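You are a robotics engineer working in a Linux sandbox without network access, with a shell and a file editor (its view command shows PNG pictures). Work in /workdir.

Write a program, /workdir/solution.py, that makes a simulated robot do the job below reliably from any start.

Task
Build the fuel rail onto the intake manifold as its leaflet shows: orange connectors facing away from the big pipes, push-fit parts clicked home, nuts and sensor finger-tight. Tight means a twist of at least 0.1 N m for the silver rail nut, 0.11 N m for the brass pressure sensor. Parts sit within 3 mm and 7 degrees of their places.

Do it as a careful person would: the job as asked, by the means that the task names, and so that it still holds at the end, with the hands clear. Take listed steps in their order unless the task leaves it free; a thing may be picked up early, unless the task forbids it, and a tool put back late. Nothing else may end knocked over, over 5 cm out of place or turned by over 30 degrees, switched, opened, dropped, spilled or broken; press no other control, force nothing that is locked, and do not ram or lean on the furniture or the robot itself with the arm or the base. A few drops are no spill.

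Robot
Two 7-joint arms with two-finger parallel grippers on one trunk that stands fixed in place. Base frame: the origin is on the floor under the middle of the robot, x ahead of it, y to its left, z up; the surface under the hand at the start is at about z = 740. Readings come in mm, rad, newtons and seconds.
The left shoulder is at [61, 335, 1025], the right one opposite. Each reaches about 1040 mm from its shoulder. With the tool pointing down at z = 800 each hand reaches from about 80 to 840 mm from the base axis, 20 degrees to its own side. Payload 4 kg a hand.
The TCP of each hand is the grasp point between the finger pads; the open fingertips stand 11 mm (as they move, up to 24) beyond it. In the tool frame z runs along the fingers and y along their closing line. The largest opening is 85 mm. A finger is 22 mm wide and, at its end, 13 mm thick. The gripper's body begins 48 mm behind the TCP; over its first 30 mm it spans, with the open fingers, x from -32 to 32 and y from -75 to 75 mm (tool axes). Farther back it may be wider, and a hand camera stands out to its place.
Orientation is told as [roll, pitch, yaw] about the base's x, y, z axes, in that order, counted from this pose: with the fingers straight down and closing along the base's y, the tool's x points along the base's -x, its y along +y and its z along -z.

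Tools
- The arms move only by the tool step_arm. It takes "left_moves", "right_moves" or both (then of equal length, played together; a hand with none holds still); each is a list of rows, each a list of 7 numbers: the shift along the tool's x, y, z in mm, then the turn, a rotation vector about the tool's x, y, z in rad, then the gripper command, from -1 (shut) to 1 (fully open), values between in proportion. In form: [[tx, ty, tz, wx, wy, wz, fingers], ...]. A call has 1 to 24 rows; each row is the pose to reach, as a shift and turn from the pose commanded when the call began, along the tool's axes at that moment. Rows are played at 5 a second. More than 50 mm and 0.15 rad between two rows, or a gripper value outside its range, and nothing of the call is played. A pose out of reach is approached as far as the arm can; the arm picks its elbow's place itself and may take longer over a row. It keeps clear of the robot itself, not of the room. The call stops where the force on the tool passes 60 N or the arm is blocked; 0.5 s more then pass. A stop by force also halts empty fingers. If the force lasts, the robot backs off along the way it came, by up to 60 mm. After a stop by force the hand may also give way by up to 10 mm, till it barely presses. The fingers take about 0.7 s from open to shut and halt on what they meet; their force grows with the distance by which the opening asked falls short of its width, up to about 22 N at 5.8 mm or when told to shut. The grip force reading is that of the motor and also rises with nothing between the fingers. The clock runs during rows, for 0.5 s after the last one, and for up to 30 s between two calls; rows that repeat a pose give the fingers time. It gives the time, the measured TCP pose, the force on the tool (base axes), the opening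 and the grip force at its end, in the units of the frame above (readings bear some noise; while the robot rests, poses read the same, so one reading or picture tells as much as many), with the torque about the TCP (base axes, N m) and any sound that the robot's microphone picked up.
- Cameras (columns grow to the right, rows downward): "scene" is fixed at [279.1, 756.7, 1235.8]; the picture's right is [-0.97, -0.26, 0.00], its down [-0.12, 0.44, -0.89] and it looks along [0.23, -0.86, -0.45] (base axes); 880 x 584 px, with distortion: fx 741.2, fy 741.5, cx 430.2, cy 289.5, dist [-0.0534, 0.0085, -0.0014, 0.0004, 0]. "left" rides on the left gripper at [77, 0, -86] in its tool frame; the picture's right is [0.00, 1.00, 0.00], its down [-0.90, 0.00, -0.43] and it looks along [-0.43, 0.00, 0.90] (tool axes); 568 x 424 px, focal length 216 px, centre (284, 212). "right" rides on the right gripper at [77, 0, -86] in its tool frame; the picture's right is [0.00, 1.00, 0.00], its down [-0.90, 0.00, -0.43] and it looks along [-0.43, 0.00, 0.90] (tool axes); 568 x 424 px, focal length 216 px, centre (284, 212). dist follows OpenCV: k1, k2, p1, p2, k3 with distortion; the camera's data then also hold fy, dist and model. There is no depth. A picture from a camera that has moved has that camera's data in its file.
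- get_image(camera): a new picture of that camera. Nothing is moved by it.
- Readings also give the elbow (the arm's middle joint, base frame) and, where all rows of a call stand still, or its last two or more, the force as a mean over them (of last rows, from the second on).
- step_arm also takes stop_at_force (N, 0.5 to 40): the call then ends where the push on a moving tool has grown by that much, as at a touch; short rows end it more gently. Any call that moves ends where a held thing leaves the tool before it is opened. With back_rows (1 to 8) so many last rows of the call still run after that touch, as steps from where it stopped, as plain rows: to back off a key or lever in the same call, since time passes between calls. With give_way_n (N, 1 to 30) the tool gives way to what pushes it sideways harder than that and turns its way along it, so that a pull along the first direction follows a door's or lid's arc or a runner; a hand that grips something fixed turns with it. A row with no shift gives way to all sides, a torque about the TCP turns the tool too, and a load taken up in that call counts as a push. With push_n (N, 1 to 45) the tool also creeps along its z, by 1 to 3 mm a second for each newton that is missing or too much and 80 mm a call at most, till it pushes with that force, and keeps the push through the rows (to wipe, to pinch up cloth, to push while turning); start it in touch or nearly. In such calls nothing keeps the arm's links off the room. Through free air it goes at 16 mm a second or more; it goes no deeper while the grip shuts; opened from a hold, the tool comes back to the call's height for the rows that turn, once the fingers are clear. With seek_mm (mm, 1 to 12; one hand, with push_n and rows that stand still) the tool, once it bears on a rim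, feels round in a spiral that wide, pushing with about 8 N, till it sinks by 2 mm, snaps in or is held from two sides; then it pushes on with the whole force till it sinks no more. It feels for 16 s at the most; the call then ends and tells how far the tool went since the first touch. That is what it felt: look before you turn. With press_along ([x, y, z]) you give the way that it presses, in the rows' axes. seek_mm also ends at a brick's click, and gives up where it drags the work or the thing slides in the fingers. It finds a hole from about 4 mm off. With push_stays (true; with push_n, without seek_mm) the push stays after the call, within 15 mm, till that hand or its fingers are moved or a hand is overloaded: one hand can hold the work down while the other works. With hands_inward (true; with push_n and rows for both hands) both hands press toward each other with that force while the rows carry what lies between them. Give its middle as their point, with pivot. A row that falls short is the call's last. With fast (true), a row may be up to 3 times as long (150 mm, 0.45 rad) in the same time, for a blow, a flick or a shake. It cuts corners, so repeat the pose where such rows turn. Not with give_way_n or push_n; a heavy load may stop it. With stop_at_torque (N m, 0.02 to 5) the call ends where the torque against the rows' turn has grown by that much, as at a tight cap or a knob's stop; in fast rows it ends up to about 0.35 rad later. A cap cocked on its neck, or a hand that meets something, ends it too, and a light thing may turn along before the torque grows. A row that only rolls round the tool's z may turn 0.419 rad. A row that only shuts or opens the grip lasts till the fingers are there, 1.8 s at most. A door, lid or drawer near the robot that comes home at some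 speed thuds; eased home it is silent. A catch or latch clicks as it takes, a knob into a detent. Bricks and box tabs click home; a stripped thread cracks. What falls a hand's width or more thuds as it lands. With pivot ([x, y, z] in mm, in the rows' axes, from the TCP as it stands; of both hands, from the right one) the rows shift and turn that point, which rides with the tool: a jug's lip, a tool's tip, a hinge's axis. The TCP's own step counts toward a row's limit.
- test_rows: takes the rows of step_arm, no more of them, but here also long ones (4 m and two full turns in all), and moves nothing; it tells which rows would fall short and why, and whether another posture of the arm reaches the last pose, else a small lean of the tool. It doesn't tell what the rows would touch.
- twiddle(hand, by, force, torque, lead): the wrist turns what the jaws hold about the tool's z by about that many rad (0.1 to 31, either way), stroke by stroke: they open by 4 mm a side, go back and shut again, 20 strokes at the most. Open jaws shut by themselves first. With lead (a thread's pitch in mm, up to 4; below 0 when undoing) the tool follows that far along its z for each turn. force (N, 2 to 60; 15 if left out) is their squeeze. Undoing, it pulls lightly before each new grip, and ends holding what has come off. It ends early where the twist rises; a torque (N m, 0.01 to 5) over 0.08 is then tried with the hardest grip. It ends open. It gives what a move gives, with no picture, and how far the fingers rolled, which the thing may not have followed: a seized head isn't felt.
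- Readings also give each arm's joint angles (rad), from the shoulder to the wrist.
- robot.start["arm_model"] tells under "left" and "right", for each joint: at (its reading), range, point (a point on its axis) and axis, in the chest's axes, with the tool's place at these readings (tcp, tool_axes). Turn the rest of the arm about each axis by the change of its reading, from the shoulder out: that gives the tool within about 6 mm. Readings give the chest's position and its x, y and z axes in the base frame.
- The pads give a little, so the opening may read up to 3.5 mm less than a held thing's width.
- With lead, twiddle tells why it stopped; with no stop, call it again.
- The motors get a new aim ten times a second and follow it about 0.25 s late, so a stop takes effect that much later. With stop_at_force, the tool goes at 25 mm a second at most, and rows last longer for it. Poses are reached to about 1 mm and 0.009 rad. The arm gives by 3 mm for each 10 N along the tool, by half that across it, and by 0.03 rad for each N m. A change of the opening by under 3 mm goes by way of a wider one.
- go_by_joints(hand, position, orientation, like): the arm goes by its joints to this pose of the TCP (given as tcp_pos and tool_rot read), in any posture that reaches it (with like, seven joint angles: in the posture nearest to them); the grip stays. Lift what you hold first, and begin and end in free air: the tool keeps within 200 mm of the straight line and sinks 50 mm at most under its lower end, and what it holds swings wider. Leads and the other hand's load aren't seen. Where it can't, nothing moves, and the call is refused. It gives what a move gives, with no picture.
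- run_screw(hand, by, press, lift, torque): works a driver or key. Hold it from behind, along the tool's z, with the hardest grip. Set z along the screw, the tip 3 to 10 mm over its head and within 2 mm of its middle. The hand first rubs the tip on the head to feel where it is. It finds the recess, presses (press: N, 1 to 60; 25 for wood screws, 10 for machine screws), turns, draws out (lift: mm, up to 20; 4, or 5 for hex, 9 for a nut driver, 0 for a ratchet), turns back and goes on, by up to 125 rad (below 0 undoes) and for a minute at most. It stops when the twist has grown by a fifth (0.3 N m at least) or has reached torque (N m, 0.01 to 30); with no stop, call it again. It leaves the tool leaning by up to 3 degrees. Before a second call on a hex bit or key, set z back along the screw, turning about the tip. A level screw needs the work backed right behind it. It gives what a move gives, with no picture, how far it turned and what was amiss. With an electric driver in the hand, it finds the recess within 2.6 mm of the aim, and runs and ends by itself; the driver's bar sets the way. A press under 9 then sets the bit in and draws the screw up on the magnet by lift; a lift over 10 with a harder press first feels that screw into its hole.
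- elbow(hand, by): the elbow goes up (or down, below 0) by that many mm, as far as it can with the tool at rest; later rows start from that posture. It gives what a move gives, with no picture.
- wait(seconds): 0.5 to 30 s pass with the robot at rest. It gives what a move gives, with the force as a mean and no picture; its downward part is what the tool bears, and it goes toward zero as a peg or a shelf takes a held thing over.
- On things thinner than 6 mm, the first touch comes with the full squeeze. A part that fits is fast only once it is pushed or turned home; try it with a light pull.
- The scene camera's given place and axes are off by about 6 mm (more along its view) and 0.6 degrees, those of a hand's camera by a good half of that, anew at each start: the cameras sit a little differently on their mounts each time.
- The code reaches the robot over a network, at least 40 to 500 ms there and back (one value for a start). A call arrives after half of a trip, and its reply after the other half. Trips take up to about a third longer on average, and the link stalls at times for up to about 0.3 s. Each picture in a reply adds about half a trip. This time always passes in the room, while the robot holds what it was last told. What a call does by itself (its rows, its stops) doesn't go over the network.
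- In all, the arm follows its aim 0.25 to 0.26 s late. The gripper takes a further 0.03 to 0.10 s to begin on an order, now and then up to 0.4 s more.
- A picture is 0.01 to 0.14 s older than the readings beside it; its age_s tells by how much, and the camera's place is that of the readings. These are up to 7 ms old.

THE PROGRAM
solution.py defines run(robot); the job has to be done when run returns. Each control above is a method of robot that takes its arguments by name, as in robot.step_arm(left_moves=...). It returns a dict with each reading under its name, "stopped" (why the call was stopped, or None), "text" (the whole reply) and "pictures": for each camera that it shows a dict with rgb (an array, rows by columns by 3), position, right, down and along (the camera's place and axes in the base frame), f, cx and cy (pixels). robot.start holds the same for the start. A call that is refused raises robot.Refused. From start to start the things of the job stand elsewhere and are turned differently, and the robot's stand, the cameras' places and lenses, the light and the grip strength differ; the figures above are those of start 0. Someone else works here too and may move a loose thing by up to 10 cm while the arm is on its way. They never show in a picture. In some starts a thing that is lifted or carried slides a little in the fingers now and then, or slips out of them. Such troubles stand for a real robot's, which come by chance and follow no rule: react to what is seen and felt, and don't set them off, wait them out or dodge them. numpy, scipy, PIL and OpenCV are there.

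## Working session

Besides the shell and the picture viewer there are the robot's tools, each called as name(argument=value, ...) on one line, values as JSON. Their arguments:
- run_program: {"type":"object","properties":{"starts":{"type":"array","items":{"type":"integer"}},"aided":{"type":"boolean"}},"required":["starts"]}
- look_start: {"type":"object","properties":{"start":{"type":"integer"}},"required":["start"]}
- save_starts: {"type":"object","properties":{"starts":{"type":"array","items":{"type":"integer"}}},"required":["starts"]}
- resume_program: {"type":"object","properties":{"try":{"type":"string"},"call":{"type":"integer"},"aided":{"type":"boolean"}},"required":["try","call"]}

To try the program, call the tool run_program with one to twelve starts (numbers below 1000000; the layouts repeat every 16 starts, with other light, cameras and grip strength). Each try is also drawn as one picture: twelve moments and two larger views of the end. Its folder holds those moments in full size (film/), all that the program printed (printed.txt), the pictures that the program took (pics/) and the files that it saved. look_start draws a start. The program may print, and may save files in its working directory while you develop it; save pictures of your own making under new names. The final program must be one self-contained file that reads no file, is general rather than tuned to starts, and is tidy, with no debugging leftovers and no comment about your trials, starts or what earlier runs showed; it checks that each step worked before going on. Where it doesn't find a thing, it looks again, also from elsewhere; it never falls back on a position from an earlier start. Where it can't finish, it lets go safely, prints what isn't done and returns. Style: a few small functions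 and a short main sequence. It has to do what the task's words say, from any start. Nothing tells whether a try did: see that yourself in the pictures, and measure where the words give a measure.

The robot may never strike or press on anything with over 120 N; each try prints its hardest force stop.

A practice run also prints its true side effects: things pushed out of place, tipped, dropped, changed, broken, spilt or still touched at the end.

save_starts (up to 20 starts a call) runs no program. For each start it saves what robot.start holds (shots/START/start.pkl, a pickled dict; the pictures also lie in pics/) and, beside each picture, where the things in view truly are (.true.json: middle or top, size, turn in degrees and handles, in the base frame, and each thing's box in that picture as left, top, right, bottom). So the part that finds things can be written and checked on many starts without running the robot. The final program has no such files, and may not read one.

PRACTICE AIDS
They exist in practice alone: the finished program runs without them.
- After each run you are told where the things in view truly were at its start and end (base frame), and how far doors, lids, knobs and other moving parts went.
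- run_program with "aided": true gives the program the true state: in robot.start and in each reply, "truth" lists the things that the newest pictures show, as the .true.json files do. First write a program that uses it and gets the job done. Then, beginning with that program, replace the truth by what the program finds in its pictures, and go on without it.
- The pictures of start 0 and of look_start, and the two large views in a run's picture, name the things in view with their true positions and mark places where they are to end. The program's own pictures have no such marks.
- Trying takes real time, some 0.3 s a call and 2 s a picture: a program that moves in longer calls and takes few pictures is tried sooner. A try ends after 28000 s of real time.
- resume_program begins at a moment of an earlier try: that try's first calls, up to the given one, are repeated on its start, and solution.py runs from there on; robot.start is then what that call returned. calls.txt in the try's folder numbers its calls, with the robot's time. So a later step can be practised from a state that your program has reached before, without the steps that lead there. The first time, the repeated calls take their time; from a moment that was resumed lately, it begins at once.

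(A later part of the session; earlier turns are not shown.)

```bash
cd /workdir && cat src/g_bench.py
```

```text
# ---------------------------------------------------------------- what lies where

RACK_VIEWS = [((-30, 45, 170), 0), ((0, 130, 150), -pi / 2), ((0, -40, 150), pi / 2), ((50, 45, 170), 0, (-0.4, 0)),
              ((-45, 45, 140), 0, (0.55, 0))]
SURVEY = {"left": [(-105, 60), (30, 60), (170, 80), (150, 250), (20, 250), (-105, 240)],
          "right": [(-105, -90), (30, -90), (170, -80), (130, -240), (20, -240), (-105, -240)]}


def pieces_of(things):
    return [piece for kind, pose in things for piece in placed(MODELS[kind], pose)]


def is_sure(kind, fit):
    """Whether a likeness is good enough; black and silver are common, so such things need more."""
    return fit > (0.4 if kind in ("grommet", "nut", "rail") else 0.3)


class Bench:
    """Keeps track of the things by looking at them with the two hands."""

    def __init__(self, robot):
        self.arms = [Arm(robot, "left"), Arm(robot, "right")]
        self.pose, self.manifold, self.loose, self.fitted = frame((420, 50, 740)), None, [], []
        self.failed_grasps, self.reliefs = [], {}

    @property
    def level(self):
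        return self.pose[2, 3]

    def assembly(self):
        return MANIFOLD + pieces_of(self.fitted)

    def missing(self, kind):
        """The seats for this kind that are still empty."""
        return [frame(place) for place in STEPS[kind].seats
                if all(thing.kind != kind or norm(thing.pose[:3, 3] - place) > 5 for thing in self.fitted)]

    def count(self, sound):
        return sum(arm.heard.count(sound) for arm in self.arms)

    def unclicked(self):
        """How many of the fitted push-fit parts have been heard to pop out and not to snap in again."""
        return sum(STEPS[kind].fastening == "click" for kind, _ in self.fitted) - self.count("snap") + self.count("pop")

    def is_by_seat(self, thing):
        """Whether a loose thing is stuck on its way to a seat."""
        offsets = [(inv(self.manifold @ seat) @ thing.pose)[:3, 3] for seat in self.missing(thing.kind)]
        return any(norm(offset[:2]) < 8 and offset[2] > -4 for offset in offsets)

    def is_new(self, kind, pose):
        """Whether no thing of this kind, loose or fitted, is known to be there."""
        known = self.loose + [Thing(thing.kind, self.manifold @ thing.pose) for thing in self.fitted]
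        return all(other.kind != kind or norm(middle(kind, pose) - middle(*other)) > 10 for other in known)

    def but(self, *things):
        """The loose things other than these."""
        return [other for other in self.loose if all(other is not thing for thing in things)]

    def solids(self, *without):
        """The things and the fixtures. Till the manifold is found, a block stands for it."""
        if self.manifold is None:
            return placed([*FIXTURES, block(0, 285, -260, 260, 125)], self.pose)
        return placed(FIXTURES, self.pose) + placed(self.assembly(), self.manifold) + pieces_of(self.but(*without))

    def obstacles(self, *without):
        """The solids, and the neighbours' kit where no part lies in its place."""
        points = np.vstack([apply(pose, body(kind)) for kind, pose in self.loose] + [np.zeros(3)])
        kit = [piece for piece in placed(KIT, self.pose) if clearance(points, [piece]) > -3]
        return self.solids(*without) + kit

    def relief(self):
        """What the hands keep over on their way: all that is known, and room for unseen small parts."""
        solids = self.obstacles()
        key = np.array([piece.pose for piece in solids]).tobytes()
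        if key not in self.reliefs:
            self.reliefs = {key: Relief(solids, self.level + 40, [13])}
        return self.reliefs[key]

    def travel(self, arm, goal, *load):
        """Parks the other arm, then takes this one to the goal."""
        for other in self.arms:
            if other is not arm and not other.is_parked():
                other.travel(other.home, self.relief())
        arm.travel(goal, self.relief(), *load)

    def set_fingers(self, arm, opening):
        """Changes the empty hand's opening, high enough to touch nothing."""
        if opening != arm.opening and apart(free := arm.vantage(arm.aim, self.relief()), arm.aim) > 5:
            arm.go(free, step=25)
        arm.grip(opening)

    def look_from(self, arm, poses):
        """Pictures from the poses, each raised till the hand has room, or from as near as the arm gets."""
        views = []
        for pose in poses:
            with suppress(OutOfReach):
                self.travel(arm, arm.vantage(pose, self.relief()))
            views.append(arm.look())
        return views

    def calibrate(self):
        """Finds the rack, and measures on it the bench's pose and how each camera sits."""
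        views, holes = [], [(RACK_TOP, 5.5, [(0, y) for y in RACK_HOLES])]
        for spot in ((370, 100), (440, 220), (440, -20), (300, 100)):
            views += self.look_from(self.arms[0], [tool((*spot, 1000), 0)])
            found, score = find_by_holes(holes, views, self.pose, 0, 5, np.arange(-0.5, 0.5, 0.008))
            if score > 0.6:
                break
        else:
            raise Trouble("the rack was not found")
        self.pose = found
        for arm in self.arms:
            for shift in (0, 20, -20):
                views = self.look_from(arm, [self.pose @ frame((0, shift, 0)) @ tool(*terms) for terms in RACK_VIEWS])
                mount, pose, agreement = calibrate(views, self.pose)
                log("CALIBRATED", mount[:3, 3], pstr(pose), agreement)  #DEV
                if agreement > 0.6 and norm(mount[:3, 3]) < 20:
                    break
            else:
                raise Trouble(f"the {arm.side} camera could not be calibrated")
            arm.mount, self.pose = mount, pose

    def survey(self, offset=0):
        """Looks over the whole bench and finds anew all that is not fitted yet."""
        views = []
        for arm in sorted(self.arms, key=Arm.is_parked):
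            self.set_fingers(arm, 85)
            spots = np.add(SURVEY[arm.side], offset)
            views += self.look_from(arm, [self.pose @ tool((*spot, 165), 0) for spot in spots])
        self.find_manifold(views)
        self.loose = list(filter(self.is_by_seat, self.loose))
        if self.wanted("rail"):
            self.find_rail(views)
        for kind in ("injector", "damper", "sensor", "spacer", "cap", "grommet", "nut"):
            if self.wanted(kind):
                self.find_parts(kind, views)
        log("SURVEY", pstr(self.manifold), *(f"\n   {k} {pstr(p)}" for k, p in self.loose))  #DEV

    def wanted(self, kind):
        """How many of this kind are neither fitted nor found."""
        return len(self.missing(kind)) - sum(thing.kind == kind for thing in self.loose)

    def fit_manifold(self, pose, views, others=()):
        return refine(self.assembly(), pose, views, np.array([2, 2, 0.2, 0.001, 0.001, 0.02]), others=others)

    def follow_manifold(self, views, others):
        """Takes up the little that the manifold has slid; `others` may hide it in part."""
        pose, agreement = self.fit_manifold(self.manifold, views, others)
        log("  manifold", (inv(self.manifold) @ pose)[:3, 3], 1000 * rotvec(inv(self.manifold) @ pose)[2], agreement)  #DEV
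        if agreement < 0.35:
            raise Trouble("the manifold is not where it was")
        self.manifold = pose

    def find_manifold(self, views):
        pose, _ = find_by_holes([(52, 18, [(x, 42) for x in BOSSES])], views, self.pose, 0)
        poses = [pose, pose @ frame((0, 84, 0), (0, 0, pi))] + [self.manifold] * (self.manifold is not None)
        pose, agreement = fittest(self.fit_manifold(pose, views) for pose in poses)
        log("manifold agreement", agreement)  #DEV
        if agreement < 0.45:
            raise Trouble("the manifold was not found")
        self.manifold = pose

    def fit_rail(self, pose, views):
        doubt = np.array([2, 2, 1, 0.03, 0.005, 0.02])
        return refine(RAIL, pose, views, doubt, others=placed(self.assembly(), self.manifold))

    def find_rail(self, views):
        holes = [(20, 5.6, [(x, 0) for x in PORTS]), (9.7, 4.5, [(x, STUD_Y) for x in STUDS])]
        pose, fit = fittest(self.fit_rail(find_by_holes(holes, views, self.pose, z)[0], views) for z in (22, 34))
        log("rail agreement", fit)  #DEV
        if is_sure("rail", fit):
            self.loose.append(Thing("rail", pose))

    def locate(self, kind, spot, views, others, is_thorough=False):
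        """The best pose and fit for a part at the spot, on the bench or on a ledge of what is under it."""
        tops = [top for top in (8, RACK_TOP) if clearance([*spot[:2], self.level + top - 1], others) < 0]
        pose, fit = fittest(locate(kind, spot, views, others, self.level + top, is_thorough) for top in [0] + tops[-1:])
        return pose, fit - 0.15 * (clearance(middle(kind, pose), placed(KIT, self.pose)) < 0)

    def find_parts(self, kind, views):
        """Adds the best likenesses of this kind to the loose things, as many as are still wanted."""
        found, solids = [], self.solids()
        for spot in patches(kind, views, self.pose):
            taken = [piece for pose, fit in found if fit > 0.4 for piece in placed(PARTS[kind][:1], pose)]
            is_free = clearance(spot, solids) > (-6 if kind == "injector" else 1) and clearance(spot, taken) > 5
            if is_free and spot[0] > self.pose[0, 3] - 165:
                pose, fit = self.locate(kind, spot, views, solids)
                found.append((pose, fit * self.is_new(kind, pose)))
            if sum(is_sure(kind, fit - 0.12) for _, fit in found) >= self.wanted(kind) or len(found) > 25:
                break
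        for pose, fit in sorted(found, key=lambda found: -found[1]):
            if is_sure(kind, fit) and self.wanted(kind) and self.is_new(kind, pose):
                self.loose.append(Thing(kind, pose))
                log("  found", kind, fit)  #DEV

    def close_views(self, arm, spot, yaw):
        """Three pictures of the spot from near by, with the camera on a side that sees it."""
        def trio(index):
            above = tool((*spot[:2], max(spot[2] + 55, self.level + 80)), yaws[index])
            return [arm.vantage(above @ frame(shift), relief) for shift in ((0, -60, 0), (0, 60, 0), (30, 0, 0))]

        def drawback(index):
            return sum(2 * hidden(spot[None], apply(pose, CAMERA), solids)[0] + (pose[2, 3] - spot[2]) / 150 - 0.35
                       for pose in trio(index))

        yaws, relief = yaw + TURNS[::3], self.relief()
        solids = [piece for piece in near(spot, self.solids(), 150) if clearance(spot, [piece]) > 4]
        twists = abs(wrap(yaws - arm.bearing(tool(spot, 0))))
        return self.look_from(arm, trio(cheapest(0.3 * abs(wrap(yaws - yaw)) + 9 * (twists > 2.6), drawback)[0]))

    def recognise(self, thing, views):
        """The thing's pose and fit in these views; it is sought afresh unless it is where it was."""
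        kind, others = thing.kind, self.solids(thing)
        if kind == "rail":
            return self.fit_rail(thing.pose, views)
        spot = apply(thing.pose, PARTS[kind][0].pose[:3, 3])
        turn = 0.003 if kind != "injector" and abs(thing.pose[2, 2]) > 0.999 else 0.1
        pose, fit = polish(kind, thing.pose, views, near(spot, others, 100), (2, 2, 1, turn, turn, 0.2))
        if fit > 0.6 or self.is_by_seat(thing):
            return pose, fit
        return fittest([(pose, fit - 0.01), self.locate(kind, spot, views, others, True)])

    def examine(self, thing, arm, yaw):
        """Looks closely at a loose thing and its neighbours; returns the thing as it truly lies."""
        spot = middle(*thing)
        views = self.close_views(arm, spot, yaw)
        pose, fit = self.recognise(thing, views)
        if fit < 0.5:
            views += self.close_views(arm, spot, heading(arm.pose) + pi)
            pose, fit = self.recognise(thing, views)
        log("EXAMINE", thing.kind, pstr(thing.pose), "->", pstr(pose), fit)  #DEV
        self.loose = self.but(thing)
        if not is_sure(thing.kind, fit):
            raise Trouble(f"no {thing.kind} lies where one was seen")
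        self.loose.append(Thing(thing.kind, pose))
        for index, other in enumerate(self.loose[:-1]):
            if other.kind != "rail" and clearance(spot, pieces_of([other])) < 30:
                pose, fit = self.recognise(other, views)
                self.loose[index] = Thing(other.kind, pose) if fit > 0.4 else other
                log("  neighbour", other.kind, pstr(other.pose), "->", pstr(pose), fit)  #DEV
        return self.loose[-1]

    def inspect(self, arm, kind, seat):
        """Looks for a thing on its seat, from more sides unless it is plainly there. Adds it to the loose
        things as it is found, and tells whether it sits as it should."""
        def sight(views, heights):
            self.follow_manifold(views, pieces_of([thing]))
            poses, others = (raised(self.manifold @ seat, height) for height in heights), self.solids(thing)
            pose, fit = fittest(self.fit_rail(pose, views) if kind == "rail" else
                                polish(kind, pose, views, others, (0.4, 0.4, 2, 0.03, 0.03, 0.2)) for pose in poses)
            off = inv(self.manifold @ seat) @ pose
            log("CHECK", kind, len(views), pstr(off), fit, self.unclicked())  #DEV
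            slant = norm(rotvec(off)) if kind in KEYED else tilt(off)
            return pose, fit > 0.25 and norm(off[:3, 3]) < 2.5 and slant < 0.075

        thing = Thing(kind, self.manifold @ seat)
        self.loose.append(thing)
        pose, sits = sight([arm.look()], [0])
        if not sits:
            views = self.close_views(arm, middle(*thing), heading(arm.pose))
            pose, sits = sight(views, range(0, STEPS[kind].entry + 3, 3))
        self.loose[-1] = Thing(kind, pose)
        return sits
```

```bash
cd /workdir && cat src/h_job.py src/dev_log.py
```

```text
# ---------------------------------------------------------------- routes

def stopovers(bench, thing):
    """Groups of poses for putting a thing down on the way: upright ones first, then lying ones."""
    kind, solids = thing.kind, bench.obstacles(thing)
    if kind == "rail":
        poses = [frame(-pull * bench.pose[:3, 0]) @ thing.pose for pull in (45, 35, 25, 15)]
        return [[pose] for pose in poses if clearance(apply(pose, body(kind)), solids) > 1.5]
    spots, places = apply(bench.pose, list(product((-85, -65), range(-190, 220, 20), [5]))), []
    merit = distances(spots, solids).min(0).clip(None, 60) - abs(spots[:, 1]) / 20
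    for _ in range(3):
        places.append(spots[merit.argmax(), :2])
        merit[norm(spots[:, :2] - places[-1], axis=1) < 90] = -np.inf
    rolls = (0, pi) if kind == "injector" else TURNS
    groups = [[(*place, yaw, 0, 0) for yaw in TURNS] for place in places if kind != "injector"]
    groups += [[(*place, yaw, RESTS[kind][-1], roll) for roll in rolls]
               for place in places for yaw in pi / 4 * np.array([2, 6, 3, 5])]
    groups = [resting(kind, np.array(group), bench.level) for group in groups]
    groups = [group for group in groups if clearance(apply(group[0], body(kind)), solids) > 8]
    holes = [bench.pose @ frame((0, y, RACK_TOP - 10)) for y in RACK_HOLES if kind == "injector"]
    rack = [hole @ turn for hole in holes if clearance(apply(hole, (0, 0, 55)), solids) > 15 for turn in SPUN[::2]]
    return [rack] + groups if rack else groups


def effort(moves):
    return sum(move.tightness + 0.3 for move in moves) if moves else np.inf


def is_roomy(moves):
    return moves and max(move.tightness for move in moves) < 0.5


def chain(planner, thing, terms, stages, limit):
    """The moves of least effort, if it is below the limit, that take a thing through the stages, each of
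    which is a choice of groups of poses."""
    best, (groups, *later) = [], stages
    if thing.kind in KEYED and not later:
        terms = terms[terms[:, 0] == 0]
    for goals in groups:
        if is_roomy(best) or limit < 0.3 * len(stages):
            break
        if move := planner.move(thing, terms, goals):
            there = Thing(thing.kind, move.goal)
            rest = later and chain(planner, there, even_terms(there), later, limit - effort([move]))
            if len(rest) == len(later) and effort([move, *rest]) < limit:
                best, limit = [move, *rest], effort([move, *rest]) - 0.15
    return best


def route(bench, thing):
    """The moves that bring a thing to a seat with the least effort, or none."""
    turns = SPUN[:1] if thing.kind in KEYED else SPUN
    seats = [[bench.manifold @ seat @ turn for seat in bench.missing(thing.kind) for turn in turns]]
    planner, stops, best = Planner(bench, bench.obstacles(thing)), stopovers(bench, thing), []
    lying = [group for group in stops if tilt(group[0]) > 0.1]
    for terms in planner.options(thing):
        for stages in ([seats], [stops, seats], [lying, stops, seats]):
            best = chain(planner, thing, terms, stages, effort(best) - 0.15) or best
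            if is_roomy(best):
                return best
    return best


def aside(bench, thing):
    """A move that takes a thing to a stopover, or None."""
    planner = Planner(bench, bench.obstacles(thing))
    groups = [group for group in stopovers(bench, thing) if apart(group[0], thing.pose) > 50]
    moves = (planner.move(thing, terms, group) for terms in planner.options(thing) for group in groups)
    return next(filter(None, moves), None)


def difficulty(bench, thing, solids):
    planner = Planner(bench, solids)
    return planner.difficulty(thing, next(planner.options(thing)))


def blockers(bench, thing):
    """The loose parts without which the thing would be much easier to take, the nearest first."""
    def gap(other):
        return distances(apply(thing.pose, body(thing.kind)), pieces_of([other])).min()

    close = sorted((other for other in bench.but(thing) if other.kind in PARTS and gap(other) < 60), key=gap)
    aim = difficulty(bench, thing, bench.obstacles(thing)) - 0.7
    if not close or difficulty(bench, thing, bench.obstacles(thing, *close)) > aim:
        return []
    return [other for other in close if difficulty(bench, thing, bench.obstacles(thing, other)) < aim] or close


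# ---------------------------------------------------------------- handling

# Rounds of small sideways offsets at which a thing is tried in its hole.
NUDGES = [[(0, 0)] * 2 + [(r * np.cos(a), r * np.sin(a)) for a in np.arange(count) * 2 * pi / count + r]
          for r, count in ((0.9, 4), (1.7, 7), (2.6, 9))]


def take(bench, thing, move):
    """Picks the thing up; returns its pose in the tool's frame."""
    arm, at = move.arm, thing.pose @ move.hold
    log("TAKE", thing.kind, arm.side, move.width, "lean", np.degrees(pi - tilt(at)), np.degrees(pi - tilt(move.goal @ move.hold)), "T", move.tightness, pstr(move.goal))  #DEV
    bench.set_fingers(arm, min(move.width + SPARE, 85))
    bench.travel(arm, raised(before(at), 20))
    arm.go(before(at), before(at, 8), step=5, stop_at_force=4)
    if arm.feel(at, 4, 2) > 2.5:
        raise Trouble(f"the fingers met something beside the {thing.kind}")
    arm.grip(0)
    if not move.width - 5 < arm.width < move.width + 2.5:
        raise Trouble(f"the fingers did not shut on the {thing.kind}")
    held = inv(move.hold)
    held[[0, 2], 3] += (inv(arm.pose) @ at)[[0, 2], 3]
    if arm.feel(raised(arm.aim, 30), 15) < -8:
        raise Trouble(f"the {thing.kind} is stuck")
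    bench.loose = bench.but(thing)
    return held


def carry(bench, arm, kind, held, pose):
    """Brings the held thing to the pose and looks at it; returns how it sits in the fingers by then."""
    width = arm.width
    bench.travel(arm, pose @ inv(held), apply(held, body(kind)))
    if arm.width < max(width - 5, 4):
        raise Trouble(f"the {kind} slipped out")
    view = arm.look()
    about = frame(apply(arm.pose, (0, 0, 18)), rotvec(arm.pose))
    doubt = np.array([1, 1, 1, 0.03, 0.02, 0.02] if kind == "rail" else [0.5, 0.1, 4, 0.005, 0.08, 0.005])
    seen, agreement = refine(MODELS[kind], arm.pose @ held, [view], doubt, about, view.hand[:8], (6, 4, 2, 1.5))
    change = inv(about) @ seen @ inv(arm.pose @ held) @ about
    log("  inhand", change[:3, 3], np.degrees(rotvec(change)), agreement)  #DEV
    is_in_full_view = kind in KEYED and held[2, 2] < -0.9
    has_slid = norm(change[:3, 3]) > 2 or norm(rotvec(change)) > 0.08
    return inv(arm.pose) @ seen if (is_in_full_view or has_slid) and agreement > 0.35 else held, view


def enter(bench, arm, kind, held, pose, entry, inside, pace=1.5):
    """Brings the held thing to `entry` above the pose and lowers it, pecking round until it gets below
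    `inside`. Returns the tool's pose for where it went in."""
    is_seat = bench.is_by_seat(Thing(kind, pose))
    for nudges in NUDGES:
        held, view = carry(bench, arm, kind, held, raised(pose, entry + 8))
        if is_seat:
            seat = inv(bench.manifold) @ pose
            bench.follow_manifold([view], view.hand[:8] + placed(MODELS[kind], arm.pose @ held))
            pose = bench.manifold @ seat
        height = entry
        for nudge in nudges:
            goal = frame((*nudge, 0)) @ pose @ inv(held)
            arm.go(raised(goal, height + 2))
            height = arm.feel(raised(goal, -1), 3, pace) - 1
            log("  peck", np.array(nudge), height, (arm.pose @ held - pose)[:2, 3])  #DEV
            if height < inside:
                return goal
            arm.go(raised(arm.aim, 3))
    raise Trouble(f"the {kind} found no way in")


def let_go(arm, width):
    arm.grip(min(width + SPARE, 85))
    arm.feel(arm.aim @ BACK, 10)


def put_down(bench, kind, held, move):
    """Puts the held thing down; an injector in the rack then drops to the bottom of its hole."""
    entry = Relief(bench.obstacles(), bench.level, [1]).lack(apply(move.goal, body(kind))).max(initial=2)
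    enter(bench, move.arm, kind, held, move.goal, entry, 6)
    let_go(move.arm, move.width)
    thing = Thing(kind, move.goal.copy())
    if kind == "injector" and tilt(thing.pose) < 0.1 and not bench.is_by_seat(thing):
        thing.pose[2, 3] = bench.level + RACK_TOP - 22
    bench.loose.append(thing)


def press(bench, thing, forces):
    """Pushes on a seated part with the shut fingertips, with each force in turn till something snaps in.
    An injector under the rail is pushed by its connector, towards its foot."""
    spots = [frame((0, 0, body(thing.kind)[:, 2].max()))]
    if thing.kind == "injector" and not bench.missing("rail"):
        spots = [frame((0, -19, 58), (lean, 0, 0)) @ frame((0, -out, 0)) for lean in (0.4, 0.25) for out in (4, 7)]
    ends = np.vstack([thing.pose @ spot @ SPUN[::2] @ frame((0, 0, fingertip(0)), (pi, 0, 0)) for spot in spots])
    costs = np.array([arm.strain(ends) + 0.1 * arm.is_parked() + np.arange(len(ends)) / 60 for arm in bench.arms])
    planner, snaps = Planner(bench, bench.obstacles()), bench.count("snap")
    best, _ = cheapest(costs.ravel(), lambda k: planner.tightness(ends[k % len(ends)] @ frame((0, 0, -6)), 0))
    log("PRESS", thing.kind, pstr(thing.pose), best, _)  #DEV
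    if best is not None:
        arm, end = bench.arms[best // len(ends)], ends[best % len(ends)]
        bench.set_fingers(arm, 0)
        bench.travel(arm, end @ frame((0, 0, -20)))
        arm.feel(end @ frame((0, 0, -4)), 3)
        for force in forces:
            if bench.count("snap") == snaps:
                height = arm.feel(end @ frame((0, 0, 15)), force, 1) - 15
                log("  press", force, height, bench.unclicked())  #DEV
        arm.go(end @ frame((0, 0, -20)))


def secure(bench):
    """Presses the push-fit parts, gently at first, till those that have popped out have snapped in again."""
    for force, (kind, seat) in product((6, 9, 12, 12), bench.fitted):
        if STEPS[kind].fastening == "click" and bench.unclicked() > 0:
            press(bench, Thing(kind, bench.manifold @ seat), [force])


def screw(arm, kind, pose, height):
    """Turns the part, which stands this high over its seat, by its flats; tells whether it came tight."""
    spot, width, depth, _ = GRIPS[kind][0]
    at = tool(apply(pose @ spot, (0, 0, fingertip(width) - depth)), arm.bearing(arm.pose))
    arm.grip(width + SPARE)
    if tilt(arm.pose) < pi - 0.1:
        arm.go(raised(arm.aim, 25), raised(at, height + 25))
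    for stint in range(4):
        arm.feel(raised(at, max(height - stint * 4 * PITCH, 3)), 5)
        if arm.twiddle(4 * 2 * pi):
            log("  tight at", arm.pose[2, 3] - at[2, 3])  #DEV
            return True
    return False


def install(bench, kind, held, move):
    """Fits the held thing to its seat and checks that it is there and fast."""
    arm, (_, *way_in, fastening), seat = move.arm, STEPS[kind], inv(bench.manifold) @ move.goal
    snaps = bench.count("snap")
    goal = enter(bench, arm, kind, held, move.goal, *way_in)
    is_fast = fastening != "thread" or screw(arm, kind, bench.manifold @ seat, arm.pose[2, 3] - goal[2, 3])
    for force in (8, 12):
        if fastening == "click" and bench.count("snap") == snaps:
            height = arm.feel(raised(goal, -6), force, 1.5) - 6
            log("  push", height)  #DEV
    let_go(arm, move.width)
    if fastening == "click" and bench.count("snap") == snaps:
        bench.loose.append(Thing(kind, bench.manifold @ seat))
        press(bench, bench.loose[-1], (18, 28, 40))
        bench.loose.pop()
        is_fast = bench.count("snap") > snaps
    if not (bench.inspect(arm, kind, seat) and is_fast):
        raise Trouble(f"the {kind} is not home")
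    bench.loose.pop()
    bench.fitted.append(Thing(kind, seat))


def transfer(bench, thing, move, finish):
    """Takes a thing and finishes the move with it. If that fails, the thing is put back and the grasp is marked."""
    bench.failed_grasps.append(thing.pose @ move.hold)
    held = take(bench, thing, move)
    try:
        finish(bench, thing.kind, held, move)
    except Trouble:
        if move.arm.is_holding():
            move.arm.feel(raised(move.arm.aim, 30), 25)
            put_down(bench, thing.kind, held, move._replace(goal=thing.pose))
        raise
    bench.failed_grasps = []


def set_aside(bench, thing):
    """Moves a thing to a stopover; tells whether there was a way."""
    move = aside(bench, thing)
    if move:
        thing = bench.examine(thing, move.arm, heading(thing.pose @ move.hold))
        move = aside(bench, thing)
    if move:
        log("ASIDE", thing.kind)  #DEV
        transfer(bench, thing, move, put_down)
    return bool(move)


# ---------------------------------------------------------------- the job

def make_room(bench):
    """Sets aside a part that would be hard to get at when its turn comes; tells whether there was one."""
    built = []
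    for kind, step in STEPS.items():
        built += pieces_of((kind, bench.manifold @ frame(place)) for place in step.seats)
        for thing in bench.loose:
            if thing.kind == kind != "rail" and near(middle(*thing), built, 130):
                later = difficulty(bench, thing, bench.obstacles(*bench.loose) + built)
                if later > 0.9 and later > difficulty(bench, thing, bench.obstacles(thing)) + 0.6:
                    return set_aside(bench, thing)
    return False


def advance(bench, kind):
    """Makes the next move towards fitting a part of this kind; tells whether any is still missing."""
    things = [thing for thing in reversed(bench.loose) if thing.kind == kind]
    if not things:
        raise Trouble(f"no {kind} is in sight")
    plans = ((thing, route(bench, thing)) for thing in sorted(things, key=lambda thing: tilt(thing.pose) > 0.3))
    thing, moves = next((plan for plan in plans if plan[1]), (things[0], None))
    if moves:
        thing = bench.examine(thing, moves[0].arm, heading(thing.pose @ moves[0].hold))
        moves = route(bench, thing)
    if (not moves or moves[0].tightness > 0.5) and any(set_aside(bench, other) for other in blockers(bench, thing)):
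        return True
    if not moves:
        raise Trouble(f"there is no way to move the {kind}")
    transfer(bench, thing, moves[0], install if len(moves) == 1 else put_down)
    return bool(bench.missing(kind))


def free_hands(bench):
    """Lowers what a hand still holds till it touches, lets go and draws back."""
    for arm in bench.arms:
        if arm.is_holding():
            arm.go(raised(arm.aim, bench.level - arm.pose[2, 3]), step=5, stop_at_force=3)
        if not arm.is_parked():
            arm.grip(min(arm.width + SPARE, 85))
            arm.go(arm.aim @ BACK, step=5, stop_at_force=10)


def repeat(bench, step, *arguments):
    """Repeats a step while it has more to do, looking the bench over again after each setback."""
    setbacks, is_in_doubt = 0, False
    for _ in range(40):
        try:
            if is_in_doubt:
                free_hands(bench)
                bench.survey(25 * (-1) ** setbacks)
            is_in_doubt = False
            if not step(bench, *arguments):
                return
        except Trouble as trouble:
            setbacks, is_in_doubt = setbacks + 1, True
            log("TROUBLE", trouble)  #DEV
            if setbacks > 7:
                raise
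    raise Trouble("the work made no headway")


def run(robot):
    bench = Bench(robot)
    try:
        bench.calibrate()
        repeat(bench, Bench.survey)
        repeat(bench, make_room)
        for kind in STEPS:
            repeat(bench, advance, kind)
            repeat(bench, secure)
        if bench.unclicked() > 0:
            print("Not done: a push-fit part has popped out and was not heard to click home again.")
    except Trouble as trouble:
        print(f"Stopped: {trouble}. Not fitted:", ", ".join(kind for kind in STEPS for _ in bench.missing(kind)))
        with suppress(Trouble):
            free_hands(bench)
    for arm in bench.arms:
        with suppress(Trouble):
            bench.travel(arm, arm.home)
import pickle, time
J7=[0]; LOG=open('log.txt','w',buffering=1); JOINTS=open('joints.txt','w',buffering=1); CALLS=[0]; TAG=['']
def log(*a): print(*[np.round(x,2).tolist() if isinstance(x,np.ndarray) else round(float(x),3) if isinstance(x,(float,np.floating)) else x for x in a],file=LOG)
def pstr(T): return '[%.1f %.1f %.1f] tilt %.1f yaw %.1f'%(*T[:3,3],np.degrees(tilt(T)),np.degrees(np.arctan2(T[1,0],T[0,0])))
def log_reply(s,r):
    k=s.side+'_'; CALLS[0]+=1
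    ex={a:b for a,b in r.items() if not(a.startswith(('stopped in','left_','right_','chest')) or 'joints allow' in a or a in('text','pictures','truth','t','arm_model')) and b is not None}
    t=tool_terms(s.pose)
    log('  #%d'%(CALLS[0]-2),s.side[0],r['t'],'[%.1f %.1f %.1f] h%.2f'%tuple(t[:4]),'l%.2f,%.2f'%tuple(t[4:]) if norm(t[4:])>.015 else '','w',s.width,'F',r[k+'contact_force'],*(('M',r[k+'moment']) if J7[0] else ('Mz',r[k+'moment'][2])),ex or '')
    print(CALLS[0]-2,s.sign,*s.pose[:3].ravel().round(3),*r[k+'joint angles'],*r[k+'elbow'],file=JOINTS)
def log_view(s,pic):
    CALLS[0]+=1
    pickle.dump(dict(pic=pic,pose=s.pose,w=s.width,mount=s.mount,side=s.side),open('v%04d.pkl'%(CALLS[0]-2),'wb'))
    log('  #%d'%(CALLS[0]-2),'look',s.side[0])
```

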